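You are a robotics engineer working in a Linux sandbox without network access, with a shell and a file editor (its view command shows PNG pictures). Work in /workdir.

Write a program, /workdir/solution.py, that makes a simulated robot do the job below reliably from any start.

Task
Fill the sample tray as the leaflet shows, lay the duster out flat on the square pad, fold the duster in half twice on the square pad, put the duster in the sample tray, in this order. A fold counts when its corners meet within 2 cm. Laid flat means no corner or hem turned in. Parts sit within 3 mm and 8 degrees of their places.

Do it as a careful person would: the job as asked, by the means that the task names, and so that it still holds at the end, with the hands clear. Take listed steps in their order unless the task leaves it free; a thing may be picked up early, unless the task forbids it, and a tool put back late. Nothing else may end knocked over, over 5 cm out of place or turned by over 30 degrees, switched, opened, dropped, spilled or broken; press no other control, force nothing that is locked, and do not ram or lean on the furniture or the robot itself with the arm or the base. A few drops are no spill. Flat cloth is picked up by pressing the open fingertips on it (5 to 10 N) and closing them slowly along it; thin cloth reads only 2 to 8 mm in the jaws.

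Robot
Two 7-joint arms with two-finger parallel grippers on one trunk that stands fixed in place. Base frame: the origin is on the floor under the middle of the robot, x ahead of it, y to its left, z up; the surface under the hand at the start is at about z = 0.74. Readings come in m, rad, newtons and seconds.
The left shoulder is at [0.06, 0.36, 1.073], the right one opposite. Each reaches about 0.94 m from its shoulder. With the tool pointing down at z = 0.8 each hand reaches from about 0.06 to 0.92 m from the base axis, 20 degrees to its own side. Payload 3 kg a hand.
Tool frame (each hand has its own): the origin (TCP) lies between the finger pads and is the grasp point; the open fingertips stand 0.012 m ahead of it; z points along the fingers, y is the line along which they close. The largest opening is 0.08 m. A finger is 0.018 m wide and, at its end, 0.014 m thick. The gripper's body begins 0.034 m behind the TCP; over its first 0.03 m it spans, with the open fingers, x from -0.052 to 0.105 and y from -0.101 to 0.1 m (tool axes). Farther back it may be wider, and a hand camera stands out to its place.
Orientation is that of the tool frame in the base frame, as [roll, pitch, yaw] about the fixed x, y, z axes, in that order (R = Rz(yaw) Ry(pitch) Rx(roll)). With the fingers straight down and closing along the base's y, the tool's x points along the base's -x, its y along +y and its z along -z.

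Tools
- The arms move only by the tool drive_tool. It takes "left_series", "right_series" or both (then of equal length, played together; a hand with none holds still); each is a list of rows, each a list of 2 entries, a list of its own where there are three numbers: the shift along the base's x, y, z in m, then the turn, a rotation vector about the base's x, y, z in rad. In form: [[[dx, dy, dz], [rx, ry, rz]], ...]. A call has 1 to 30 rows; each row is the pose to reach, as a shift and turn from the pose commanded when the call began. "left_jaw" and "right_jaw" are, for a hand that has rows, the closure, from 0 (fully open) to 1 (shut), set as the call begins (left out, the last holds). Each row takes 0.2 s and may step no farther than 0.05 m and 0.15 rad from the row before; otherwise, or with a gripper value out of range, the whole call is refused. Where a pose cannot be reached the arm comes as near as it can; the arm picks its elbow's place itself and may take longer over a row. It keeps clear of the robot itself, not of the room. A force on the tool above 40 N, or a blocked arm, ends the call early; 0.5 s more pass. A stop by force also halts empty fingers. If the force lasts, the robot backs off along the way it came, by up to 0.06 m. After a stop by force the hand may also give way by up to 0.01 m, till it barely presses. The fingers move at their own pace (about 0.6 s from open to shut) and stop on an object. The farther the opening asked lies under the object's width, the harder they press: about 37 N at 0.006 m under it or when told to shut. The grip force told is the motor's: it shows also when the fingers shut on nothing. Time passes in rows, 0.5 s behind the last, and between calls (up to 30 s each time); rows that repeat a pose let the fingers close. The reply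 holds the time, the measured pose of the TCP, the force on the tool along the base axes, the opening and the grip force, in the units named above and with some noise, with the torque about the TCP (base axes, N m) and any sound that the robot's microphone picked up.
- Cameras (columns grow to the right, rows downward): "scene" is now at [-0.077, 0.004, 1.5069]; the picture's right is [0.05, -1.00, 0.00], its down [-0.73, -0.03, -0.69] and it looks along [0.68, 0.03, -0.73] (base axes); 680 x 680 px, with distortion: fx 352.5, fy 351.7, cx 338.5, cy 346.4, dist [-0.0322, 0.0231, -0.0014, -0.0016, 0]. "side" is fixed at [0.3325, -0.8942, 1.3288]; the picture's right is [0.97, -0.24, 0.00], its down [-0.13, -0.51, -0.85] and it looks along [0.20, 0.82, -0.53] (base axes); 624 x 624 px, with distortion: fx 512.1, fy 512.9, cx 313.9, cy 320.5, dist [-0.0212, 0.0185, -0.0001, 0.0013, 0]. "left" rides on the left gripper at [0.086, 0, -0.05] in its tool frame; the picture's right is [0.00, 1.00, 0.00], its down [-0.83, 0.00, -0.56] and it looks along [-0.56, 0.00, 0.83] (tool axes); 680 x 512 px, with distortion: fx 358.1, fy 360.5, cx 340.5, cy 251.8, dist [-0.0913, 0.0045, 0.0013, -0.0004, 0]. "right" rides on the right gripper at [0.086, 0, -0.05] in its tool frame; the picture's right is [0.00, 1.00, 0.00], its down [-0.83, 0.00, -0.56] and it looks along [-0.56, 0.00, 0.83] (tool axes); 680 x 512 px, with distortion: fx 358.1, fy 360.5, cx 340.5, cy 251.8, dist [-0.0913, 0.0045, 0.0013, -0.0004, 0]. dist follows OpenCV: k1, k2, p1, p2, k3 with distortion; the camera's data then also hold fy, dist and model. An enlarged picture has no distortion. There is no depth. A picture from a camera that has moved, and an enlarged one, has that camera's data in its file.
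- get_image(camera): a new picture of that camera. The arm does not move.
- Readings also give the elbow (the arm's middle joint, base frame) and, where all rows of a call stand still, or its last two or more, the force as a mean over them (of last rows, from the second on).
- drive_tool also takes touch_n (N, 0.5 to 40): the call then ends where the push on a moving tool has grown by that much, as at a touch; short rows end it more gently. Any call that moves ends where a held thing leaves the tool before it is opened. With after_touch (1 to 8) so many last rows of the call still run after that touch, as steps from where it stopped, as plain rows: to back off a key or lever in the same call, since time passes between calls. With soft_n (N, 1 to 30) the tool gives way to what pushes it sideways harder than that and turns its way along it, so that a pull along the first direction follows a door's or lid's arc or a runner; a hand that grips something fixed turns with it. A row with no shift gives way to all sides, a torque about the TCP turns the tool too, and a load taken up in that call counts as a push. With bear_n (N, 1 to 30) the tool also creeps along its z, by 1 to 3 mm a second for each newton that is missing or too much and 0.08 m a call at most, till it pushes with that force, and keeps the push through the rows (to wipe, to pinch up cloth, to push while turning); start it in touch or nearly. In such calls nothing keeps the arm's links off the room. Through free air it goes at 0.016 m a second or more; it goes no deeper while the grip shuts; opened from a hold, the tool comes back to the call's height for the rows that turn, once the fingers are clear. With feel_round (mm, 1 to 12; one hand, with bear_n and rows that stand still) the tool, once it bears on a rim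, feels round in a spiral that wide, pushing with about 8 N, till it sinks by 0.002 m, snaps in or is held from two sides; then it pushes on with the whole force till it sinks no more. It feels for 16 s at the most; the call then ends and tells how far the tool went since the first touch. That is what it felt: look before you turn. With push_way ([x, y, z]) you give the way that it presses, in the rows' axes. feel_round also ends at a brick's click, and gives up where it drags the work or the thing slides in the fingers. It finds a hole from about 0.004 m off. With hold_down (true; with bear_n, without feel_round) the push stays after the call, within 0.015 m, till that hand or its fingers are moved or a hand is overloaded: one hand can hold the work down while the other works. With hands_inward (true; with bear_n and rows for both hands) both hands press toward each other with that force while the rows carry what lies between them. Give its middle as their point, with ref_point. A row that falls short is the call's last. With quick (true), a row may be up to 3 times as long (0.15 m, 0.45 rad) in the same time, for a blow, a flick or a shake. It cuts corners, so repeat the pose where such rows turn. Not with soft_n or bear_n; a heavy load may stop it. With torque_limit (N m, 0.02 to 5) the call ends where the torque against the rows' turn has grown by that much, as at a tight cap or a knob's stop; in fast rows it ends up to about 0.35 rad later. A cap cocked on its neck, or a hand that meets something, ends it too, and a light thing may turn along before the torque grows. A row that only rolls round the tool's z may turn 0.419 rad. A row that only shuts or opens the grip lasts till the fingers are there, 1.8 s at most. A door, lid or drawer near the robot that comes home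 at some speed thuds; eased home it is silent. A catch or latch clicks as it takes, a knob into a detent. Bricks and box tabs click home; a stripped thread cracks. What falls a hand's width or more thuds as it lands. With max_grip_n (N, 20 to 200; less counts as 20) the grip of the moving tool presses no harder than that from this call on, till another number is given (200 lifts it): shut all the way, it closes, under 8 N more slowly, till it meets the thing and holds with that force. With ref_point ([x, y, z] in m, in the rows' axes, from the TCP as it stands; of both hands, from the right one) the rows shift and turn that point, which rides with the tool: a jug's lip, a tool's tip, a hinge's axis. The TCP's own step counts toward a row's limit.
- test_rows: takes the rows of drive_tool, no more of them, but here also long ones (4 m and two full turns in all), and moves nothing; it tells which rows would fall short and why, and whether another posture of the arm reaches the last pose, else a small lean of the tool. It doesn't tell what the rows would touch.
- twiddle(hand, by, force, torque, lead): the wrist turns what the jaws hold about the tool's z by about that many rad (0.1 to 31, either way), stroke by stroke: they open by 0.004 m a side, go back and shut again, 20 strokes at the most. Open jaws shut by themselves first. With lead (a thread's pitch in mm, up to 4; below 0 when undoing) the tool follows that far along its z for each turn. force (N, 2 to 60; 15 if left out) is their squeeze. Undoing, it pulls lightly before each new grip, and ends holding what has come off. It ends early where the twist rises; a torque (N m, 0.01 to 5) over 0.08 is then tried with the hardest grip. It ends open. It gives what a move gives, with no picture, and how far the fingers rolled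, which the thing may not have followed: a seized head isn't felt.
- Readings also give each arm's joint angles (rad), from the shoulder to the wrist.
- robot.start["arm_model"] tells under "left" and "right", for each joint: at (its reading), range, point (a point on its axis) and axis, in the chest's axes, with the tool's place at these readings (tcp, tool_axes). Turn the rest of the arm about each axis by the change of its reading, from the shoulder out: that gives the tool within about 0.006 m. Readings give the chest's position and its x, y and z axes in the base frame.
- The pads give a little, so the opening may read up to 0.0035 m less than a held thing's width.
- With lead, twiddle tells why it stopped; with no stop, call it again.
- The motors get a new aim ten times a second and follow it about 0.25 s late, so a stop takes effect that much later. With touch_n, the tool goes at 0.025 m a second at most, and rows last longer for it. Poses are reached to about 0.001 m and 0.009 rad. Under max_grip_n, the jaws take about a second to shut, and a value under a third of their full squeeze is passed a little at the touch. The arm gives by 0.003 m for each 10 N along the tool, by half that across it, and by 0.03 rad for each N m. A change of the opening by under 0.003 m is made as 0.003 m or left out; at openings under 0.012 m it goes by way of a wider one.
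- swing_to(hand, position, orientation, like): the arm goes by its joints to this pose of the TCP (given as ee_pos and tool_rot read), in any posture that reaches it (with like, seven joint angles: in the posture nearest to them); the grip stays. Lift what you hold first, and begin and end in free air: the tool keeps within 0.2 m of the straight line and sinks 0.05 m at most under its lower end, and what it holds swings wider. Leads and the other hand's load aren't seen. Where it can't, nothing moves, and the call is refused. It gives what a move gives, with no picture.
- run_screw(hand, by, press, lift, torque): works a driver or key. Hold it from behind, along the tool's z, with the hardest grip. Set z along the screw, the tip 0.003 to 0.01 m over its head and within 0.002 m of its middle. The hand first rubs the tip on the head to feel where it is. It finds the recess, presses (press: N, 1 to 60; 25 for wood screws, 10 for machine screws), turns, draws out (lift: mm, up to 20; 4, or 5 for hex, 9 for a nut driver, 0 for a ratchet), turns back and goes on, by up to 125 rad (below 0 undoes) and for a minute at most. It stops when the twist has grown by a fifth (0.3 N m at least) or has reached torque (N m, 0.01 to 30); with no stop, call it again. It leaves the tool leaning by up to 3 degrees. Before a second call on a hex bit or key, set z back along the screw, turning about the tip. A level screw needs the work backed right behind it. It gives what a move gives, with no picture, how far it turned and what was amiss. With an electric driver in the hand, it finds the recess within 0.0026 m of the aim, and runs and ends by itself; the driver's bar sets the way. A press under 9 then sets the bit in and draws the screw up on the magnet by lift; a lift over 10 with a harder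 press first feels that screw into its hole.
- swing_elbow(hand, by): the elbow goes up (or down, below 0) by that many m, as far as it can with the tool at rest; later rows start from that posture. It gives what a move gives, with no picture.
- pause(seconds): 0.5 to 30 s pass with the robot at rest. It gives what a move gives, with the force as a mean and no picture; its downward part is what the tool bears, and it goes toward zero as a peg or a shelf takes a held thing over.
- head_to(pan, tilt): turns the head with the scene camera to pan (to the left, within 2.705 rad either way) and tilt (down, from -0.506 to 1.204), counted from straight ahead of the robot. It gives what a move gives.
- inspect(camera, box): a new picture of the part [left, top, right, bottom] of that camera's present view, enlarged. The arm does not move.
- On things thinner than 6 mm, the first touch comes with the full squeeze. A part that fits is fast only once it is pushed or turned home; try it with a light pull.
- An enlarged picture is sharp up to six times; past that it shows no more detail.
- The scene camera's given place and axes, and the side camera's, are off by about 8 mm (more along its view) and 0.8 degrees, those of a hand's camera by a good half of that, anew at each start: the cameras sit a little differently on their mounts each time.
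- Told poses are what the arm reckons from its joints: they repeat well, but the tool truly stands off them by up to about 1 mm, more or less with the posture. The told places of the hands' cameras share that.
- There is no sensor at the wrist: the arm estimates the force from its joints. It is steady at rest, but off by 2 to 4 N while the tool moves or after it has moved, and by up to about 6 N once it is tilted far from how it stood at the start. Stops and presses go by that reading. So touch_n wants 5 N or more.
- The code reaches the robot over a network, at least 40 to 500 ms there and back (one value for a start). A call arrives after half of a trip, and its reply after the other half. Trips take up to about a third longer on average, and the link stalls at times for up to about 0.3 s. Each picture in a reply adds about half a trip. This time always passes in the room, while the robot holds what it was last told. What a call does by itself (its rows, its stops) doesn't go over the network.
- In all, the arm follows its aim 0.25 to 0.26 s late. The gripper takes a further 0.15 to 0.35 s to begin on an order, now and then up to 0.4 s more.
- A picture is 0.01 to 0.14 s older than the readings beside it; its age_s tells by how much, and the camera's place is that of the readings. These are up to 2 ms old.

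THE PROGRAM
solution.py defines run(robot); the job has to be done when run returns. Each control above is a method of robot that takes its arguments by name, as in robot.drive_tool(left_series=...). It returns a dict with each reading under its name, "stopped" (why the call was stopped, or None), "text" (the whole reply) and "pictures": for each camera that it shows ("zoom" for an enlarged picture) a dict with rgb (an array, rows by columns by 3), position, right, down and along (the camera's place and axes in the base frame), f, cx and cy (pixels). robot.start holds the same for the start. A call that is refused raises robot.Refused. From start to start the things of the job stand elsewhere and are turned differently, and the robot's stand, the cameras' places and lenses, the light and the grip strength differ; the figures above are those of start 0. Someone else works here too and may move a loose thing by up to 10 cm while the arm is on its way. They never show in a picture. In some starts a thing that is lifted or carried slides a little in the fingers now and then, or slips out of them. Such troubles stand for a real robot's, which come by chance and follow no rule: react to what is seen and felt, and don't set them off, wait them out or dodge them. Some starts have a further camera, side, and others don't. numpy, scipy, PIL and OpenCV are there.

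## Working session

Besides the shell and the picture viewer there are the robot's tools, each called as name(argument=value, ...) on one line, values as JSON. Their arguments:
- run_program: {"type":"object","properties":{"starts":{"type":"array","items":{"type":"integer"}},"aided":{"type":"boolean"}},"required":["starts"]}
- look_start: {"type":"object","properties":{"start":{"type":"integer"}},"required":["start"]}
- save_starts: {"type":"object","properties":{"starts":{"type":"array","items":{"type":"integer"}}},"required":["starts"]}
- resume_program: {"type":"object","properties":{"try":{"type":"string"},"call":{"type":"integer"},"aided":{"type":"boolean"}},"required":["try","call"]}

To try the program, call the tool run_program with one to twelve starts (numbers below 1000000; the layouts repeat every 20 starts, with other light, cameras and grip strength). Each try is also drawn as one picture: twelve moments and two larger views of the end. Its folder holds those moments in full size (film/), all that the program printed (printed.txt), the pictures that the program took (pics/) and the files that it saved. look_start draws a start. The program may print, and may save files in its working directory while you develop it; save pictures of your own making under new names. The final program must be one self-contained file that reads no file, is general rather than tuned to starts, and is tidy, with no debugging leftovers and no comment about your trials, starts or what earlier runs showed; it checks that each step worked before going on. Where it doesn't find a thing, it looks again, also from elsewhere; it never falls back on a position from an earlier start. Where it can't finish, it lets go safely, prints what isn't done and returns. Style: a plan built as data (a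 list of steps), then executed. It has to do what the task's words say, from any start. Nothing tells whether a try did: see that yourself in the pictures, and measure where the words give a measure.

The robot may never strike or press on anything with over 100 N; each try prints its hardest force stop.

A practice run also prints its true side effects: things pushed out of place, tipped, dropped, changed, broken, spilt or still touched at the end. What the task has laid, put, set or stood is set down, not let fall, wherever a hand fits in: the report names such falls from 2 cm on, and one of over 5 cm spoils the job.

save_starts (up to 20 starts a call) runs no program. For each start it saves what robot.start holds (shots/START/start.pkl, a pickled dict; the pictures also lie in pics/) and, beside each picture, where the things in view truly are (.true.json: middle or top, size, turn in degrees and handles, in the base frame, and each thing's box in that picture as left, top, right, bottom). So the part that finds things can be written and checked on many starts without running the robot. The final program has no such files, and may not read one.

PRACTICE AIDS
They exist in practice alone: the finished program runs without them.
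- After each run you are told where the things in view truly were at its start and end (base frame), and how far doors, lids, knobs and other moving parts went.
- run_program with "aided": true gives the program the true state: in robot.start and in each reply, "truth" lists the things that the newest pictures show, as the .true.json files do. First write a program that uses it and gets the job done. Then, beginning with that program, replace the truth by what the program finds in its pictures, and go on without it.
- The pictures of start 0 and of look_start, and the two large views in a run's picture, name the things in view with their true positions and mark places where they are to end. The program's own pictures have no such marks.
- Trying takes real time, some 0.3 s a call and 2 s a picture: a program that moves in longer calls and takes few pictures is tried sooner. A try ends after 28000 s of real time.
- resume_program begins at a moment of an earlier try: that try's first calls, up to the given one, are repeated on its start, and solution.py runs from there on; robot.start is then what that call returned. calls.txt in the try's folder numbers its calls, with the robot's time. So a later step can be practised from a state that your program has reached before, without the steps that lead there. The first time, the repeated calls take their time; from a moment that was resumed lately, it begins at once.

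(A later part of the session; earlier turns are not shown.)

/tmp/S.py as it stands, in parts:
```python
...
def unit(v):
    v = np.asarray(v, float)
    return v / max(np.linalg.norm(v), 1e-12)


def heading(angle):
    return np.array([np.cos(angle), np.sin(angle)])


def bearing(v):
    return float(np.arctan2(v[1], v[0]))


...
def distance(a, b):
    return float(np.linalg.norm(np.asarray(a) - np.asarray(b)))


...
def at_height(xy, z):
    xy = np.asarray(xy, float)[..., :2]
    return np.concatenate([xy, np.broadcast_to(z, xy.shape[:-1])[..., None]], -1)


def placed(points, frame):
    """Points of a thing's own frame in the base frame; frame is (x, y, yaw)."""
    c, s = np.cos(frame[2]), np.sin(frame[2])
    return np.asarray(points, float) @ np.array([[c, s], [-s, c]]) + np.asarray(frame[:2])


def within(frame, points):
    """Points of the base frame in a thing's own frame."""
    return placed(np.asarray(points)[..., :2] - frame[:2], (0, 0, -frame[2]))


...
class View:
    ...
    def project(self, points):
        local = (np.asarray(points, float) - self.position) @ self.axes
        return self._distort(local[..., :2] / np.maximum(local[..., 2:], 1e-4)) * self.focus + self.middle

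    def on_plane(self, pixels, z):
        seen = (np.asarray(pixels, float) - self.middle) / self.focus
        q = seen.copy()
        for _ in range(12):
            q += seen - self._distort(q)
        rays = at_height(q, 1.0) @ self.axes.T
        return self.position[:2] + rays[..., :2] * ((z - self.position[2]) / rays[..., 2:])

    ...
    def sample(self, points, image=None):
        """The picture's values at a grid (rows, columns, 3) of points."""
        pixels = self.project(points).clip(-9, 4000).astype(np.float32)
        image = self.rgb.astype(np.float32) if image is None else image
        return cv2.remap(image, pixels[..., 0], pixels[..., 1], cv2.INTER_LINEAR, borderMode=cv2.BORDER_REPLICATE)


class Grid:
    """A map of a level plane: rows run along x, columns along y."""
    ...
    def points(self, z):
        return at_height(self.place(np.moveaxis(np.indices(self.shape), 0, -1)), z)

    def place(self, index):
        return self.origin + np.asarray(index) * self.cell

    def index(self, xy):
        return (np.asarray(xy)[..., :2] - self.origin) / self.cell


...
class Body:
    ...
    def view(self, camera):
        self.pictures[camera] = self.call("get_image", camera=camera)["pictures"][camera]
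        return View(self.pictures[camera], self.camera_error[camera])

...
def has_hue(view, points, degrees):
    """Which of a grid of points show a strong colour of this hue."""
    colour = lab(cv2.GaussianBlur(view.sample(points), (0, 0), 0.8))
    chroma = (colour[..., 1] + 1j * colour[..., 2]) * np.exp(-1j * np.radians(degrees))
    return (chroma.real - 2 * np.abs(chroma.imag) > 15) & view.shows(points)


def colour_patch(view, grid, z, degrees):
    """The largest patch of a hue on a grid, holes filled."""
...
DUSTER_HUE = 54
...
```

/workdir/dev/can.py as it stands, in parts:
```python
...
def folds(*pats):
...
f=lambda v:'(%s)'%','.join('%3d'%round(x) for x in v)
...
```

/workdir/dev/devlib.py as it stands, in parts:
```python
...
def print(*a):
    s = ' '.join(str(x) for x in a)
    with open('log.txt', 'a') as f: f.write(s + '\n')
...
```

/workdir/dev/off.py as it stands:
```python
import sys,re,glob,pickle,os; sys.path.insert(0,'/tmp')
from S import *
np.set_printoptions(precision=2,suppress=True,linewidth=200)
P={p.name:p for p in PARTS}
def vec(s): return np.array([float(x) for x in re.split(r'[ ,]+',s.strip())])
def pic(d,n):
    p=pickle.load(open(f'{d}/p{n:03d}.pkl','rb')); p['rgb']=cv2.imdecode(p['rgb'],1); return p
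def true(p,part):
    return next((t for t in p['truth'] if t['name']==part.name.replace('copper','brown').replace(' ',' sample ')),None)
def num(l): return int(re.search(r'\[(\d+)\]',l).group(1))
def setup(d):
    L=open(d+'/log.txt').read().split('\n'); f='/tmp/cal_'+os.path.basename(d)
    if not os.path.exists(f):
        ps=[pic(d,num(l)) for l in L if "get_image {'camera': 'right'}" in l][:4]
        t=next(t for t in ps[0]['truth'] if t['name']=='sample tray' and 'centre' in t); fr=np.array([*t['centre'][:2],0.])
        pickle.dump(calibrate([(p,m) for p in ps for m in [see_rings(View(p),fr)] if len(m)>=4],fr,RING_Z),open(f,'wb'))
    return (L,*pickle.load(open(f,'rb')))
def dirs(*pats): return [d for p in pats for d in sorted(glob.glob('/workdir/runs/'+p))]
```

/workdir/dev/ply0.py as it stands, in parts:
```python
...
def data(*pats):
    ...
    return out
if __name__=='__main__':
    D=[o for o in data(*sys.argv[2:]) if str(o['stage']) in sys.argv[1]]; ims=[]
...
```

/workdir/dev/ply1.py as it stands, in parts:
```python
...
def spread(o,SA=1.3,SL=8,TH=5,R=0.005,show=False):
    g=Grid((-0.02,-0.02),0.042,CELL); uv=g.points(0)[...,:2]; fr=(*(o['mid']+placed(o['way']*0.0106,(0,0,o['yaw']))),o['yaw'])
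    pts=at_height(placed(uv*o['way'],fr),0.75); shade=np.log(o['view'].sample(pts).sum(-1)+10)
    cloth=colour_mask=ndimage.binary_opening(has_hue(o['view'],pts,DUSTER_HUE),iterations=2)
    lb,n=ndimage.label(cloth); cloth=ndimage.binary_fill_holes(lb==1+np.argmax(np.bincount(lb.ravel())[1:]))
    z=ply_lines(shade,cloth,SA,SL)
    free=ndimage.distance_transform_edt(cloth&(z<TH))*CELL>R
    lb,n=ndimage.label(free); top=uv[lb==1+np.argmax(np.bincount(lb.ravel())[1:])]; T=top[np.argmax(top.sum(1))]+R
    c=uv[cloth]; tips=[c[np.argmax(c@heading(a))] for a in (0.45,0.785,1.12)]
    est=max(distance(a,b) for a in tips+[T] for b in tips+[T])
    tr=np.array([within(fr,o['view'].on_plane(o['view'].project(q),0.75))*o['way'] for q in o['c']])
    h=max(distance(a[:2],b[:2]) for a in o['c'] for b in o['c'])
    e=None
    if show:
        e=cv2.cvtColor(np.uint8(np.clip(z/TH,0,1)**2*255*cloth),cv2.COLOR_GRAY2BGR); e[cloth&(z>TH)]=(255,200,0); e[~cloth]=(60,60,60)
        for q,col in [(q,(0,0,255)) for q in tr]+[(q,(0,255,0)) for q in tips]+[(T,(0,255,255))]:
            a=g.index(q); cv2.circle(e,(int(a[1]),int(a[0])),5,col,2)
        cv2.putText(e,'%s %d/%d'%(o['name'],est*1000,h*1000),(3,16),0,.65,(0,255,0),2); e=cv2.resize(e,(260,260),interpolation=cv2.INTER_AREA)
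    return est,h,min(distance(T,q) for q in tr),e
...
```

View /workdir/view/a.png

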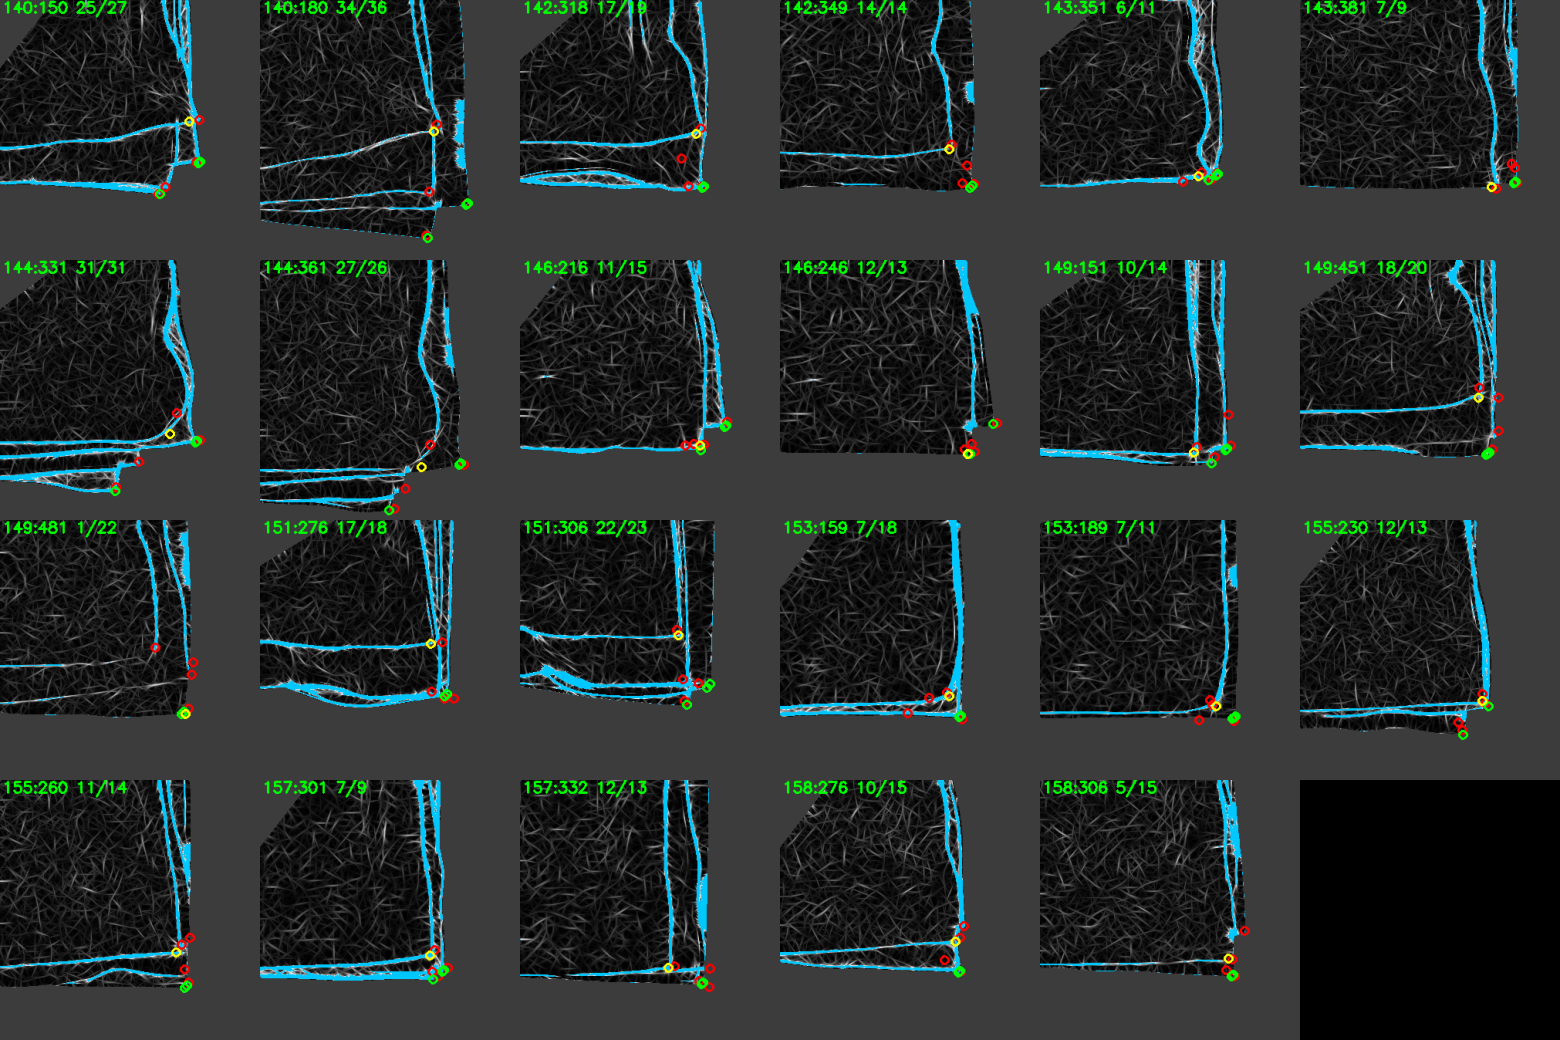

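```bash
cd /workdir/dev; cat > ply2.py <<'E'
from ply0 import *
CELL=0.00025
def ply_lines(shade,cloth,SA,SL,ODD):
    best=np.zeros_like(shade)
    off=np.arange(-3*SL,3*SL+1)[:,None]+1j*np.arange(-3*SL,3*SL+1)
    for a in np.arange(0,np.pi,np.pi/36):
        t=off*np.exp(-1j*a); g=np.exp(-(t.real/SL)**2/2-(t.imag/SA)**2/2); k=g*((t.imag/SA)**2-1); k-=g*k.sum()/g.sum()
        r=cv2.filter2D(shade,-1,np.float32(k)); best=np.maximum(best,r/(1.48*np.median(np.abs(r[cloth]))))
        if ODD:
            r=np.abs(cv2.filter2D(shade,-1,np.float32(g*t.imag))); best=np.maximum(best,ODD*r/(1.48*np.median(r[cloth])))
    return best
def prep(o):
    g=Grid((-0.02,-0.02),0.042,CELL); uv=g.points(0)[...,:2]; fr=(*(o['mid']+placed(o['way']*0.0106,(0,0,o['yaw']))),o['yaw'])
    pts=at_height(placed(uv*o['way'],fr),0.75); shade=np.log(o['view'].sample(pts).sum(-1)+10)
    cloth=ndimage.binary_opening(has_hue(o['view'],pts,DUSTER_HUE),iterations=2)
    lb,n=ndimage.label(cloth); cloth=ndimage.binary_fill_holes(lb==1+np.argmax(np.bincount(lb.ravel())[1:]))
    tr=np.array([within(fr,o['view'].on_plane(o['view'].project(q),0.75))*o['way'] for q in o['c']])
    o.update(g=g,uv=uv,shade=shade,cloth=cloth,tr=tr,h=max(distance(a[:2],b[:2]) for a in o['c'] for b in o['c']),slant=within(fr,o['view'].position)*o['way']/(o['view'].position[2]-.75))
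def spread(o,z,TH,LOW,R,show=False):
    g,uv,cloth,tr=o['g'],o['uv'],o['cloth'],o['tr']
    lines=ndimage.binary_propagation(z>TH,np.ones((3,3)),z>LOW)
    free=ndimage.distance_transform_edt(cloth&~lines)*CELL>R
    lb,n=ndimage.label(free); top=uv[lb==1+np.argmax(np.bincount(lb.ravel())[1:])]; T=top[np.argmax(top.sum(1))]+R
    c=uv[cloth]; tips=[c[np.argmax(c@heading(a))] for a in (0.3,0.785,1.27)]
    est=max(distance(a,b) for a in tips+[T] for b in tips+[T]); e=None
    if show:
        e=cv2.cvtColor(np.uint8(np.clip(z/TH,0,1)**2*255*cloth),cv2.COLOR_GRAY2BGR); e[cloth&lines]=(255,200,0); e[~cloth]=(60,60,60)
        for q,col in [(q,(0,0,255)) for q in tr]+[(q,(0,255,0)) for q in tips]+[(T,(0,255,255))]:
            a=g.index(q); cv2.circle(e,(int(a[1]),int(a[0])),5,col,2)
        cv2.putText(e,'%s %d/%d'%(o['name'],est*1000,o['h']*1000),(3,16),0,.65,(0,255,0),2); e=cv2.resize(e,(260,260),interpolation=cv2.INTER_AREA)
    return est,distance(T,tr[np.argmax(o['c'][:,2])]),min(distance(T,q) for q in tr),e
if __name__=='__main__':
    D=data('069*')
    for o in D: prep(o)
    print([(o['name'],o['slant'].round(2).tolist()) for o in D if o['stage']==3 or o['name'].startswith('140')])
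    for SA,SL,ODD in ((1.0,8,0),(1.0,14,0),(1.3,14,0),(1.0,20,0),(1.0,14,0.8)):
        Z=[ply_lines(o['shade'],o['cloth'],SA,SL,ODD) for o in D]
        for TH,LOW,R in ((5,5,.005),(5,3.5,.005),(5,3.5,.008),(5,5,.008),(5,3,.008),(5,4,.011)):
            r=np.array([spread(o,z,TH,LOW,R)[:3] for o,z in zip(D,Z)])*1000; h=np.array([o['h'] for o in D])*1000; d=r[:,0]-h
            print(SA,SL,ODD,TH,LOW,R,'mean %.1f sd %.1f T %.1f'%(d.mean(),d.std(),r[:,2].mean()),[(o['name'],int(a),int(b)) for o,a,b in zip(D,r[:,0],h) if a-b>3 or a-b<-7])
E
time python ply2.py
```

```text
[('140:116', [-0.05, -0.04]), ('140:118', [-0.05, -0.04]), ('140:150', [-0.05, -0.03]), ('140:180', [-0.04, -0.02]), ('142:349', [-0.05, -0.04]), ('143:381', [-0.03, -0.05]), ('144:361', [-0.06, -0.04]), ('146:246', [-0.04, -0.03]), ('149:481', [-0.04, -0.04]), ('151:306', [-0.05, -0.03]), ('153:189', [-0.02, -0.02]), ('155:260', [-0.05, -0.05]), ('157:332', [-0.03, -0.03]), ('158:306', [-0.04, -0.04])]
1.0 8 0 5 5 0.005 mean -2.4 sd 4.8 T 2.2 [('142:283', 0, 9), ('142:285', 2, 23), ('144:298', 21, 15), ('149:419', 2, 9), ('149:481', 1, 22), ('153:159', 7, 18), ('158:306', 5, 15)]
1.0 8 0 5 3.5 0.005 mean -2.1 sd 4.7 T 2.8 [('142:283', 1, 9), ('142:285', 4, 23), ('144:298', 21, 15), ('149:481', 1, 22), ('153:159', 7, 18), ('158:306', 5, 15)]
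1.0 8 0 5 3.5 0.008 mean -1.9 sd 3.8 T 3.2 [('142:283', 1, 9), ('142:285', 6, 23), ('144:298', 21, 15), ('153:159', 6, 18), ('158:306', 5, 15)]
1.0 8 0 5 5 0.008 mean -2.1 sd 4.0 T 2.6 [('142:283', 1, 9), ('142:285', 4, 23), ('144:298', 21, 15), ('153:159', 6, 18), ('158:306', 5, 15)]
1.0 8 0 5 3 0.008 mean -1.4 sd 3.8 T 3.8 [('142:283', 1, 9), ('142:285', 7, 23), ('144:298', 21, 15), ('146:180', 9, 6), ('153:159', 7, 18), ('155:194', 8, 5), ('158:306', 6, 15)]
1.0 8 0 5 4 0.011 mean -2.1 sd 3.8 T 3.2 [('142:283', 0, 9), ('142:285', 7, 23), ('144:298', 21, 15), ('153:159', 5, 18), ('155:194', 8, 5), ('158:306', 5, 15)]
1.0 14 0 5 5 0.005 mean -2.1 sd 4.8 T 2.7 [('142:283', 1, 9), ('142:285', 3, 23), ('144:298', 21, 15), ('149:481', 1, 22), ('153:159', 7, 18), ('158:306', 6, 15)]
1.0 14 0 5 3.5 0.005 mean -1.3 sd 4.2 T 3.9 [('142:283', 2, 9), ('142:285', 5, 23), ('144:296', 13, 10), ('144:298', 21, 15), ('149:119', 13, 3), ('153:159', 7, 18), ('158:242', 15, 11), ('158:306', 6, 15)]
1.0 14 0 5 3.5 0.008 mean -1.0 sd 4.8 T 4.3 [('142:283', 2, 9), ('142:285', 7, 23), ('144:298', 21, 15), ('146:180', 21, 6), ('146:246', 17, 13), ('149:119', 13, 3), ('153:159', 6, 18), ('158:306', 6, 15)]
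1.0 14 0 5 5 0.008 mean -1.5 sd 4.5 T 3.5 [('142:283', 1, 9), ('142:285', 5, 23), ('144:298', 21, 15), ('146:180', 17, 6), ('149:119', 10, 3), ('153:159', 6, 18), ('158:306', 6, 15)]
1.0 14 0 5 3 0.008 mean -0.5 sd 4.3 T 5.9 [('140:150', 20, 27), ('142:285', 15, 23), ('144:298', 22, 15), ('146:180', 22, 6), ('146:246', 18, 13), ('149:119', 12, 3), ('153:159', 9, 18), ('155:194', 8, 5), ('158:306', 7, 15)]
1.0 14 0 5 4 0.011 mean -1.2 sd 4.6 T 4.2 [('142:283', 1, 9), ('142:285', 12, 23), ('144:298', 21, 15), ('146:180', 21, 6), ('146:246', 16, 13), ('149:119', 12, 3), ('153:159', 5, 18), ('155:194', 8, 5), ('158:306', 6, 15)]
1.3 14 0 5 5 0.005 mean -2.0 sd 4.9 T 2.7 [('142:283', 1, 9), ('142:285', 3, 23), ('144:298', 21, 15), ('149:119', 9, 3), ('149:481', 1, 22), ('153:159', 7, 18), ('158:306', 6, 15)]
1.3 14 0 5 3.5 0.005 mean -1.3 sd 4.2 T 3.8 [('142:283', 2, 9), ('142:285', 5, 23), ('144:296', 13, 10), ('144:298', 21, 15), ('149:119', 12, 3), ('153:159', 7, 18), ('155:194', 8, 5), ('158:242', 16, 11), ('158:306', 6, 15)]
1.3 14 0 5 3.5 0.008 mean -1.5 sd 4.2 T 3.9 [('142:283', 2, 9), ('142:285', 7, 23), ('144:298', 21, 15), ('146:246', 16, 13), ('149:119', 13, 3), ('153:159', 6, 18), ('155:194', 8, 5), ('158:242', 16, 11), ('158:306', 6, 15)]
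1.3 14 0 5 5 0.008 mean -1.8 sd 4.2 T 3.2 [('142:283', 1, 9), ('142:285', 5, 23), ('144:298', 21, 15), ('149:119', 12, 3), ('153:159', 6, 18), ('158:306', 6, 15)]
1.3 14 0 5 3 0.008 mean -0.4 sd 4.2 T 5.4 [('142:285', 15, 23), ('144:298', 21, 15), ('146:180', 22, 6), ('146:182', 7, 3), ('146:246', 17, 13), ('149:119', 12, 3), ('153:159', 9, 18), ('155:194', 8, 5), ('158:306', 7, 15)]
1.3 14 0 5 4 0.011 mean -1.7 sd 3.9 T 3.9 [('142:283', 1, 9), ('142:285', 11, 23), ('144:298', 21, 15), ('149:119', 12, 3), ('153:159', 5, 18), ('155:194', 8, 5), ('158:306', 6, 15)]
1.0 20 0 5 5 0.005 mean -1.8 sd 4.9 T 3.4 [('142:283', 1, 9), ('142:285', 5, 23), ('144:296', 14, 10), ('144:298', 21, 15), ('146:246', 17, 13), ('149:119', 10, 3), ('149:481', 1, 22), ('153:159', 7, 18), ('158:242', 15, 11), ('158:306', 7, 15)]
1.0 20 0 5 3.5 0.005 mean -0.4 sd 4.6 T 4.7 [('142:285', 7, 23), ('144:298', 21, 15), ('146:180', 20, 6), ('146:246', 18, 13), ('149:119', 13, 3), ('153:159', 7, 18), ('155:194', 9, 5), ('158:242', 16, 11)]
1.0 20 0 5 3.5 0.008 mean -0.6 sd 4.4 T 5.1 [('142:283', 2, 9), ('142:285', 14, 23), ('144:298', 21, 15), ('146:180', 22, 6), ('146:246', 19, 13), ('149:119', 12, 3), ('153:159', 7, 18), ('155:194', 8, 5), ('158:242', 15, 11)]
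1.0 20 0 5 5 0.008 mean -1.2 sd 4.6 T 4.1 [('142:283', 1, 9), ('142:285', 7, 23), ('144:296', 14, 10), ('144:298', 21, 15), ('146:180', 19, 6), ('146:246', 18, 13), ('149:119', 12, 3), ('153:159', 6, 18), ('158:242', 14, 11), ('158:306', 7, 15)]
1.0 20 0 5 3 0.008 mean 0.9 sd 4.8 T 7.2 [('140:150', 20, 27), ('142:285', 27, 23), ('143:318', 14, 11), ('143:381', 14, 9), ('144:298', 21, 15), ('146:180', 23, 6), ('146:182', 6, 3), ('146:246', 19, 13), ('149:119', 12, 3), ('155:194', 18, 5), ('157:267', 16, 6), ('157:269', 14, 8)]
1.0 20 0 5 4 0.011 mean -0.9 sd 4.5 T 4.7 [('142:283', 1, 9), ('142:285', 14, 23), ('144:298', 21, 15), ('146:180', 22, 6), ('146:246', 18, 13), ('149:119', 12, 3), ('153:159', 6, 18), ('155:194', 8, 5), ('158:306', 7, 15)]
1.0 14 0.8 5 5 0.005 mean -1.8 sd 4.7 T 2.8 [('142:283', 1, 9), ('142:285', 3, 23), ('144:298', 21, 15), ('149:481', 1, 22), ('153:159', 8, 18), ('158:306', 6, 15)]
1.0 14 0.8 5 3.5 0.005 mean -0.5 sd 4.5 T 4.5 [('142:285', 5, 23), ('144:296', 13, 10), ('144:298', 21, 15), ('146:180', 18, 6), ('149:119', 13, 3), ('153:159', 8, 18), ('155:194', 8, 5), ('158:242', 15, 11), ('158:306', 7, 15)]
1.0 14 0.8 5 3.5 0.008 mean -0.6 sd 4.5 T 4.7 [('142:285', 9, 23), ('144:298', 22, 15), ('146:180', 21, 6), ('149:119', 12, 3), ('153:159', 7, 18), ('155:194', 8, 5), ('158:306', 7, 15)]
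1.0 14 0.8 5 5 0.008 mean -1.2 sd 4.4 T 3.5 [('142:283', 1, 9), ('142:285', 5, 23), ('144:298', 21, 15), ('146:180', 17, 6), ('149:119', 10, 3), ('153:159', 7, 18), ('158:306', 6, 15)]
1.0 14 0.8 5 3 0.008 mean 0.5 sd 4.1 T 6.1 [('143:381', 14, 9), ('144:298', 22, 15), ('146:180', 22, 6), ('146:246', 17, 13), ('149:119', 12, 3), ('153:159', 10, 18), ('155:194', 9, 5), ('157:267', 13, 6), ('158:242', 17, 11), ('158:306', 7, 15)]
1.0 14 0.8 5 4 0.011 mean -1.0 sd 4.4 T 4.5 [('142:283', 1, 9), ('142:285', 13, 23), ('144:298', 21, 15), ('146:180', 21, 6), ('149:119', 12, 3), ('153:159', 7, 18), ('155:194', 8, 5), ('158:306', 6, 15)]
real	1m20.741s
user	1m19.928s
sys	0m0.789s
```

```bash
cd /workdir/dev; cat > /tmp/d2.py <<'E'
from can import *
for o in folds('068*','069*'):
    if o['kind']==2 and 'open' in o:
        b=o['before']; c=o['open']
        print(o['name'],'FL moved',f(c[2,:2]-b[2,:2]),'NL',f(c[3,:2]-b[3,:2]),'|',*[f(c[i,:2]-c[2,:2]) for i in (3,0,1)],'h%.0f'%max(distance(p[:2],q[:2]) for p in c for q in c))
E
PYTHONPATH=. python /tmp/d2.py; grep -h ZOOM ../runs/069*/log.txt | awk '{print $3}' | sort | uniq -c; grep -c "turned in" ../runs/06[0-9]*/log.txt | grep -v ':0'
```

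```text
     46 left
      1 right
../runs/068_start121/log.txt:1
Traceback (most recent call last):
  File "/tmp/d2.py", line 1, in <module>
    from can import *
  File "/workdir/dev/can.py", line 1, in <module>
    from off import *
  File "/workdir/dev/off.py", line 2, in <module>
    from S import *
  File "/tmp/S.py", line 6, in <module>
    import cv2
ModuleNotFoundError: No module named 'cv2'
```

```bash
cd /workdir/dev; echo $PYTHONPATH; cp /tmp/d2.py d2.py; python d2.py; cat ed.py mk.sh; sed -n 70,125p ../src/d_survey.py
```

```text
068:120 FL moved (  6, -2) NL (  1, -2) | ( -9, 12) (-13, 11) ( -5, 25) h25
068:120 FL moved (  4, -1) NL (  2, -1) | ( -4,  3) (-20, -1) (  2, -4) h22
068:121 FL moved ( -8,  4) NL (  2,  3) | ( 10,  2) (  3,  4) ( 13, -2) h13
068:122 FL moved (  1, -4) NL ( -1, -2) | (-13,  5) (-14,-11) ( -5,  1) h18
068:125 FL moved (  0, -2) NL (  4, -3) | (-11,  4) ( -9,  2) (-21,-10) h23
068:127 FL moved (  2, -1) NL (  1, -1) | ( -7,  6) (-12, 10) (  1,  0) h16
068:129 FL moved (  0, -3) NL (  2, -4) | ( -3,  3) (  4,  4) (  5, -2) h9
068:130 FL moved (  1, -4) NL (  0, -3) | ( -1,  3) ( -3,  4) (-14,  0) h14
068:134 FL moved (  0, -4) NL (  0, -2) | (  8, -1) (  5,  1) (  2, -3) h8
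068:136 FL moved (  3,  0) NL (  0,  2) | (-14,  6) ( -6,  2) (  0,-10) h21
069:140 FL moved (  2,  0) NL (  3,  0) | (-11, 12) ( -3,  2) (-25, 12) h28
069:142 FL moved (  1, -2) NL (  1, -2) | (  9,  3) (  8,  7) (-10,  5) h19
069:143 FL moved ( -1, -1) NL (  4,  1) | ( -3,  6) ( -3, 11) ( -1,  9) h11
069:144 FL moved (  1, -6) NL (  0, -6) | ( -9,  7) (-17, 26) (-25, 18) h31
069:146 FL moved (  0, -3) NL (  1,  0) | (  0, -3) ( -7, 11) (  0,  3) h16
069:149 FL moved (  1, -1) NL (  0,  0) | ( 14, -5) ( 10,  0) ( 10,-11) h15
069:149 FL moved (  1, -1) NL ( 10,  6) | ( 17, -3) ( 11, -1) ( -3, -7) h20
069:151 FL moved (  1, -2) NL (  3, -2) | (  2,  7) (  2,  4) (-16,  3) h18
069:153 FL moved (  1, -4) NL (  0, -3) | ( -5,  7) (  2, 18) ( -7, 13) h18
069:155 FL moved (  0, -5) NL (  7, -3) | (  2,  1) ( -6,  9) ( -9,  8) h13
069:157 FL moved (  0, -1) NL (  2,  2) | ( -2, -2) ( -3,  3) ( -9, -1) h9
069:158 FL moved (  1, -4) NL (  0, -3) | (-11,  7) (  4,  5) ( -7,  5) h15
import re
def sub(f,a,b,n=1):
    f='/workdir/src/'+f.replace('.py','')+'.py'; s=open(f).read(); assert a in s,(f,a); open(f,'w').write(s.replace(a,b,n))
def fn(f,name,new):
    f='/workdir/src/'+f.replace('.py','')+'.py'; s=open(f).read(); m=re.search(r'^def '+name+r'\(.*?(?=^\n\n|\Z)',s,re.S|re.M); assert m,name
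    open(f,'w').write(s[:m.start()]+new.strip('\n')+'\n'+s[m.end():] if new else s[:m.start()]+s[m.end()+2:])
#!/bin/bash
cat "$@" > /workdir/solution.py
            sightings.append((view.picture, marks))
    fit = calibrate(sightings, frame, z) if len(sightings) >= 3 else None
    if fit is None:
        raise Trouble(f"the views of the {hand} camera do not agree")
    job.body.camera_error[hand] = fit[0]
    return fit[1]


def measure_pad(job):
    park(job, "right")
    job.pad = sight_marks(job, "left", see_pad_edges, job.pad, PAD_Z, (
        ((0.0, 0.12), 0.38, 0.9, 0.15), ((0.05, 0.0), 0.38, 0.0, 0.15),
        ((-0.08, -0.03), 0.36, -1.5, 0.15), ((0.10, -0.03), 0.36, -1.5, 0.15)))


def measure_tray(job):
    park(job, "left")
    job.tray = sight_marks(job, "right", see_rings, job.tray, RING_Z, (
        ((-0.105, 0.0), 0.25, -1.1, 0.2), ((-0.09, 0.06), 0.22, 0.0, 0.25), ((-0.09, -0.07), 0.22, 0.0, 0.25),
        ((-0.09, 0.0), 0.22, 1.5, 0.25)))


def follow_tray(job):
    """Measure the tray again by its rings, in case it has moved; gives the view."""
    for yaw in (0.0, 0.8, -0.8):
        rise(job, ["right"], TABLE_Z + 0.12)
        view = look_from(job, "right", looking_pose(at_height(placed((-0.1, 0.0), job.tray), RING_Z), 0.26, yaw, 0.3))
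        frame = match_holes(view, job.tray, NEAR_HALF)
        found = {part: find_circle(view, placed(part.hole, frame), RING_Z, part.kind.ring, 0.005, NEAR_HALF)
                 for part in (PARTS if frame is not None else ())}
        rings = {part: place for part, (place, votes) in found.items() if votes > 0.75}
        if len(rings) >= 7:
            def misfit(tray):
                return np.concatenate([placed(part.hole, tray) - place for part, place in rings.items()])

            job.tray = optimize.least_squares(misfit, frame, loss="cauchy", f_scale=0.0005, x_scale=0.001).x
            print('  NOTE tray', job.tray, [(round(1000 * distance(p, placed(k.hole, job.tray)), 1), round(v, 2)) for k, (p, v) in found.items()])
            return view
    find_furniture(job)
    raise Trouble("the tray was not where it had been")


def measure_leaflet(job):
    """Look at the leaflet's lower edge, which the hand has to keep clear of."""
    for half, height in ((0.05, 0.34), (0.14, 0.38)):
        view = look_from(job, "right", looking_pose(at_height(job.leaflet, TABLE_Z), height, 0.0, 0.5))
        frame = spot_leaflet(view, job.leaflet, half, high=0.4)
        if frame is not None:
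            job.leaflet = frame
            return
    raise Trouble("the leaflet is not where it was")
```

```bash
cd /workdir/dev; cat lf.py; python lf.py '068*' '069*' '070*' | cut -c1-330
```

```text
# compact lay_flat history: action and resulting spread
from off import *
for d in dirs(*sys.argv[1:]):
    s=d[-11:]+': '; on=False; n0=0
    for l in open(d+'/log.txt'):
        if l.startswith('STEP'):
            if on: s+=' =%d\n     '%(int(l.split()[-1])-n0)
            on='lay the' in l; n0=int(l.split()[-1]) if l.split()[-1].isdigit() else 0
        if not on: continue
        if l.startswith('  DO'): s+=' '+dict(trail='T',lay='L').get(l.split()[1],''.join(w[0] for w in l.split()[1].split('_')))
        if 'NOTE trail' in l: s+='(%d)'%(100*float(l.split()[2]))
        if l.startswith('  SHAPE'): s+='.%02d'%min(99,100*float(l.split()[3]))
        if l.startswith('Laying'): s+='!'+l.split(': ')[1].split()[1][:4]
    print(s.rstrip())
68_start120: .35 T(27)!pinc.44 T(28).50 T(26).37 L.91 cl.94.94 bl.94 =135
     .26 T(15).24(29).47 L.92 ic.93.94 cl.92.95 bl.96 ic.94.95 cl.94.97 =171
68_start121: .34 T(24).70 L.84 L.96 cl.97.98 =82
     .48 L.47 T(19).30(24).41 L.73 L.84 L.81 T(24).46 L.84 cl.87.92 cs.90.93 bl.92 bs.93 cl.92.93 L.94 cl.94.95 cs.95.95 bs.96 cs.95.95 bs.96 L.95 =361
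68_start122: .34 T(23).40(31).48 L!dust.95 ic.95 cl.96.96 cs.96.97 bl.97 bs.97 L.97 ic.97 cl.96.97 bl.97 =208
     .48 L.49 T(20).27(30).46 L.53 T(26).57 T(24).49 L.85.87 cl.92.92 ic.96 =194
68_start123: .33 T(21).31(31).41 T(19).24(28).32 T(24).48(29).40 T(28).35 T(16).23(27).38 L!pinc.39 T(28).40 T(24).41 T(23).34(31).41 T(25).41 L.73 L.64 T(26).41 L.89.92 ic.94 cl.94.95 =453
     .47 L.43 T(19).34(29).49 T(25).39 L.34 T(26).55 L.92 ic.94 cs.93.93 bs.93.94 cs.94.93 bs.93 L!pinc.92 cl.94.95 cs.94.94 ic.94.94 bl.95 bs.95 L.94 ic.95 cs.94.94 cl.96.96 =410
68_start125: .39 T(26).43 L.72 L.91 cl.95.97 =85
68_start126: .38 T(24)!pinc.42 T(30).45 T(24).44(30).52 L.76 L.92 ic.93 cl.93.96 =165
     .48 L.50 T(23).36(22).31(29).45 T(22).29(20).31(20).26.26 T(19).32(28).43 L.85 cl.88.92 ic.92 cs.92.93 bl.94 bs.94 L.94 ic.95 =303
     .48 L.41 T(24).35(27).44 L.46 T(18).28(26).40 L.76 L.84.84 cl.85.86 cs.85.86 bl.87.88 bs.88 cl.88.89 L.94 ic.95.96 =300
68_start127: .45 T(25).49 L.93 cl.95.96 =69
68_start129: .38 T(26).51 L.80 L.94 ic.96.96 cl.96.97 =111
68_start130: .34 T(27).42 L.90.95 ic.97.98 =86
68_start131: .38 T(26).29 T(15).27(24).36(28).41 L.87 cl.89.91 cs.91.91 bl.95 ic.95 bs.95 L.94 ic.95 cl.95.96 cs.95.96 bs.96 ic.96 L.96 ic.96 cl.97.97 cs.96.96 bl.97 bs.97 L.96 ic.96 cl.95.96 cs.96.96 bl.96 bs.96 L.96 ic.96 cl.96.96 bl.96 ic.97 cl.97.97 T(27).44 L.82 cl.82.83 L.90 cl.93.93 bl.94 cs.93.94 cl.95.88 bs.90 L.94 cl.9
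     .94 cl.93.93 cs.95.95 bl.95 =68
     .48 L.44 T(22).45(30).46 L.91 cl.92.93 ic.93 cs.93.93 bl.94 bs.94 L
68_start134: .34 T(26).60 L.96 cl.97.97 bl.97 =81
68_start136: .35 T(26).45 L.94 cs.95.96 cl.96.97 =89
69_start140: .35 T(26).50 L.93 ic.94 =57
69_start142: .34 T(27).36 T(27).48 L.47 T(32).54 L!dust.90 cl.91.92 ic.93 cs.93.93 bl.94 bs.94 L.94 ic.95 =226
69_start143: .33 T(22).36(33).41 T(23).31(33).45 L.82 L.94 ic.96 cl.96.97 bl.96 ic.97 cl.97.97 L.96 ic.96 =260
69_start144: .28 T(16).21(24).41(25).48 L.62 L.69 L.90 cl.94.96 cs.95.95 ic.96 bl.96 bs.96 L.95 ic.96 cl.96.97 =240
69_start146: .37 T(26).31 L.48 T(23).39(30).53 L.95 ic.96.96 =121
69_start147: .45 T(25).44 L.70 L.78 L.75 T(27).41 L.65 T(21).31(31)!pinc.42 T(23).35(20).34(20).33.33 T(15).26(27).39 L.86.90 cl.92.94 ic.94 cs.94.94 bl.95 bs.95 L.95 ic.96 cl.96.97 cs
69_start149: .38 T(26).67 L.96.98 =59
     .28.16 T(21).28(29).36 L.83 cl.86.87 cs.86.87 bl.96 ic.96 bs.96.97 =176
69_start151: .38 T(24).38(25).44 L!dust.61 T(27).54 L.91 cl.93.95.95 bl.95 cl.95.96 =172
69_start153: .38 T(24).41 L.95 cl.97.97 =68
69_start155: .39 T(26).59 L.88.88 cl.90.89 cs.89.92 bl.92 cl.96.97 =136
69_start157: .34 T(25).46 L.84 cl.84.89 cs.91.92 ic.92.93 bl.93 ic.93.94 L.96 cl.96.97 bl.97 =209
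69_start158: .39 T(25).43 L.54 T(27).35 T(27)!pinc.35 T(28).44 L.92 ic.92 cl.94.95 bl.95 =185
70_start140: .35 T(26).58 L.66 L.78 L.96 =72
70_start146: .37 T(26).32 L.34 T(18).27(22).34(25)!dust.29 L
70_start149: .38 T(26).43 L.95 cl.97.98.98 =83
70_start153: .38 T(27)!pinc.40 L.63 L.92 ic.91.96 cl.97.97 =106
70_start155: .38 T(26).54 L.95.96 ic.97 cs.96.97 =89
70_start160: .35 T(26).48 T(34).57 T(27).57 L.95.96 =106
70_start165: .38 T(26).42 L.79 L.95.95 cl.96.96 =93
70_start166: .38 T(26).28 T(20).28(27).42 L.78 L.92 ic.94.94 cl.93.95 =151
70_start169: .37 T(25)!pinc.36 L.77 L.95 ic.96 cl.97.98 =99
70_start173: .38 T(24).62 L.95 cl.96.97 =68
```

```bash
cd /workdir/dev; cat > ply3.py <<'E'
from ply0 import *
def largest_patch(mask):
    labels, count = ndimage.label(mask)
    return labels == 1 + np.argmax(np.bincount(labels.ravel(), minlength=2)[1:])
def layer_edges(shade, cloth, TH):
    offsets = np.arange(-24, 25)[:, None] + 1j * np.arange(-24, 25)
    edges = np.zeros_like(cloth)
    for angle in np.linspace(0, np.pi, 24, endpoint=False):
        turned = offsets * np.exp(-1j * angle)
        window = np.exp(-(turned.real / 8) ** 2 / 2 - turned.imag ** 2 / 2)
        kernel = window * (turned.imag ** 2 - np.average(turned.imag ** 2, weights=window))
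        darkness = cv2.filter2D(shade, -1, np.float32(kernel))
        edges |= darkness > TH * np.median(np.abs(darkness[cloth]))
    return edges
def stacked_corners(view, tip, out, z, TH=7.4, EPS=0.0012, TURN=0.8, R=0.008):
    grid = Grid(tip - out * 0.028, 0.045, 0.00025)
    cloth = colour_patch(view, grid, z, DUSTER_HUE)
    edges = layer_edges(np.log(view.sample(grid.points(z)).sum(-1) + 10), cloth, TH)
    top = grid.place(np.argwhere(largest_patch(ndimage.distance_transform_edt(cloth & ~edges) * grid.cell > R)))
    contour = max(cv2.findContours(np.uint8(cloth), cv2.RETR_EXTERNAL, cv2.CHAIN_APPROX_NONE)[0], key=len)
    bends = grid.place(cv2.approxPolyDP(contour, EPS / grid.cell, True)[:, 0, ::-1])
    legs = (np.roll(bends, -1, 0) - bends) @ [1, 1j]
    turn = np.angle(legs / np.roll(legs, 1))
    sharp = (turn*np.sign(turn.sum()) > TURN) & (np.linalg.norm(bends - tip, axis=1) < 0.04)
    return np.array([top[np.argmax(top @ out)] + out * R * np.sqrt(2), bends[np.argmax(bends @ out)], *bends[sharp]]), grid, cloth, edges
def spread(c): return max(distance(a[:2],b[:2]) for a in c for b in c)
if __name__=='__main__':
    D=data('069*')
    for kw in (dict(),dict(EPS=0.0008),dict(EPS=0.0008,TURN=0.6),dict(EPS=0.0008,TURN=1.0),dict(EPS=0.0006,TURN=0.8)):
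        r=[]
        for o in D:
            out=unit(placed(o['way'],(0,0,o['yaw']))); c=stacked_corners(o['view'],o['mid']+out*0.015,out,0.75,**kw)[0]; r.append((spread(c)*1000,spread(o['c'])*1000))
        r=np.array(r); d=r[:,0]-r[:,1]; print(kw,'%.1f %.1f'%(d.mean(),d.std()),[(o['name'],int(a),int(b)) for o,(a,b) in zip(D,r) if a-b>3 or a-b<-5])
E
time python ply3.py
```

```text
{} -1.7 4.5 [('140:150', 13, 27), ('142:283', 0, 9), ('144:298', 2, 15), ('149:417', 30, 12), ('149:419', 2, 9), ('153:159', 6, 18), ('153:189', 6, 11)]
{'EPS': 0.0008} -1.8 3.1 [('142:283', 0, 9), ('144:298', 2, 15), ('149:419', 2, 9), ('153:159', 6, 18), ('153:189', 6, 11)]
{'EPS': 0.0008, 'TURN': 0.6} -1.4 4.1 [('142:283', 0, 9), ('144:298', 2, 15), ('149:417', 30, 12), ('149:419', 2, 9), ('153:159', 6, 18), ('153:189', 6, 11)]
{'EPS': 0.0008, 'TURN': 1.0} -2.4 4.4 [('142:283', 0, 9), ('144:298', 2, 15), ('149:419', 2, 9), ('151:244', 3, 27), ('153:159', 6, 18), ('153:189', 6, 11)]
{'EPS': 0.0006, 'TURN': 0.8} -2.1 3.3 [('142:283', 0, 9), ('144:298', 2, 15), ('149:419', 2, 9), ('153:159', 6, 18), ('153:189', 6, 11), ('158:306', 5, 15)]
real	0m57.719s
user	0m56.127s
sys	0m2.422s
```

```bash
cd /workdir/dev; cat > ply4.py <<'E'
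from ply3 import *
D=data('069*')
for o in D:
    o['out']=out=unit(placed(o['way'],(0,0,o['yaw']))); o['tip']=o['mid']+out*0.015; c,o['grid'],o['cloth'],_=stacked_corners(o['view'],o['tip'],out,0.75); o['top']=c[0]
for ARM,TURN,HULL in ((10,0.9,0.42),(10,0.75,0.42),(14,0.75,0.42),(14,0.9,0.42),(10,0.9,0),(14,0.7,0),(20,0.7,0),(20,0.7,0.42),(10,9,0.42),(10,9,0.5)):
    r=[]
    for o in D:
        rim=o['grid'].place(max(cv2.findContours(np.uint8(o['cloth']), cv2.RETR_EXTERNAL, cv2.CHAIN_APPROX_NONE)[0], key=len)[:,0,::-1])
        ahead,behind=((np.roll(rim,k,0)-rim)@[1,1j] for k in (-ARM,ARM)); turn=np.angle(-ahead/behind); turn*=np.sign(turn.sum())
        c=[o['top'],*rim[(turn>TURN)&(turn==ndimage.maximum_filter1d(turn,9,mode='wrap'))&(np.linalg.norm(rim-o['tip'],axis=1)<0.04)],*[rim[np.argmax(rim@heading(bearing(o['out'])+a))] for a in (-HULL,0,HULL)]]
        r.append((spread(c)*1000,spread(o['c'])*1000))
    r=np.array(r); d=r[:,0]-r[:,1]; print(ARM,TURN,HULL,'%.1f %.1f'%(d.mean(),d.std()),[(o['name'],int(a),int(b)) for o,(a,b) in zip(D,r) if a-b>3 or a-b<-5])
E
python ply4.py
```

```text
10 0.9 0.42 -1.4 2.9 [('142:283', 0, 9), ('144:298', 21, 15), ('149:419', 2, 9), ('153:159', 6, 18), ('153:189', 6, 11), ('158:276', 9, 15)]
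10 0.75 0.42 -1.3 2.9 [('142:283', 0, 9), ('144:298', 21, 15), ('149:419', 2, 9), ('153:159', 6, 18), ('153:189', 6, 11)]
14 0.75 0.42 -1.4 2.9 [('142:283', 0, 9), ('144:298', 21, 15), ('149:419', 2, 9), ('153:159', 6, 18), ('153:189', 6, 11), ('158:276', 9, 15)]
14 0.9 0.42 -1.5 2.9 [('142:283', 0, 9), ('144:298', 21, 15), ('149:419', 2, 9), ('153:159', 6, 18), ('153:189', 6, 11), ('158:276', 9, 15)]
10 0.9 0 -2.2 3.0 [('142:283', 0, 9), ('144:298', 2, 15), ('149:419', 2, 9), ('153:159', 6, 18), ('153:189', 6, 11), ('158:276', 9, 15)]
14 0.7 0 -2.1 3.1 [('142:283', 0, 9), ('144:298', 2, 15), ('149:419', 2, 9), ('153:159', 6, 18), ('153:189', 6, 11), ('158:276', 9, 15)]
20 0.7 0 -1.8 4.3 [('142:283', 0, 9), ('144:298', 2, 15), ('149:417', 30, 12), ('149:419', 2, 9), ('153:159', 6, 18), ('153:189', 6, 11), ('157:269', 1, 8), ('158:276', 9, 15)]
20 0.7 0.42 -1.0 4.0 [('142:283', 0, 9), ('144:298', 21, 15), ('149:417', 30, 12), ('149:419', 2, 9), ('153:159', 6, 18), ('153:189', 6, 11), ('158:276', 9, 15)]
10 9 0.42 -2.5 4.4 [('142:283', 0, 9), ('142:285', 4, 23), ('144:298', 21, 15), ('149:117', 1, 16), ('149:419', 2, 9), ('153:159', 6, 18), ('153:189', 6, 11), ('158:276', 9, 15), ('158:306', 5, 15)]
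10 9 0.5 -2.1 4.0 [('142:283', 0, 9), ('142:285', 4, 23), ('144:298', 21, 15), ('149:419', 2, 9), ('153:159', 6, 18), ('153:189', 6, 11), ('158:276', 9, 15), ('158:306', 5, 15)]
```

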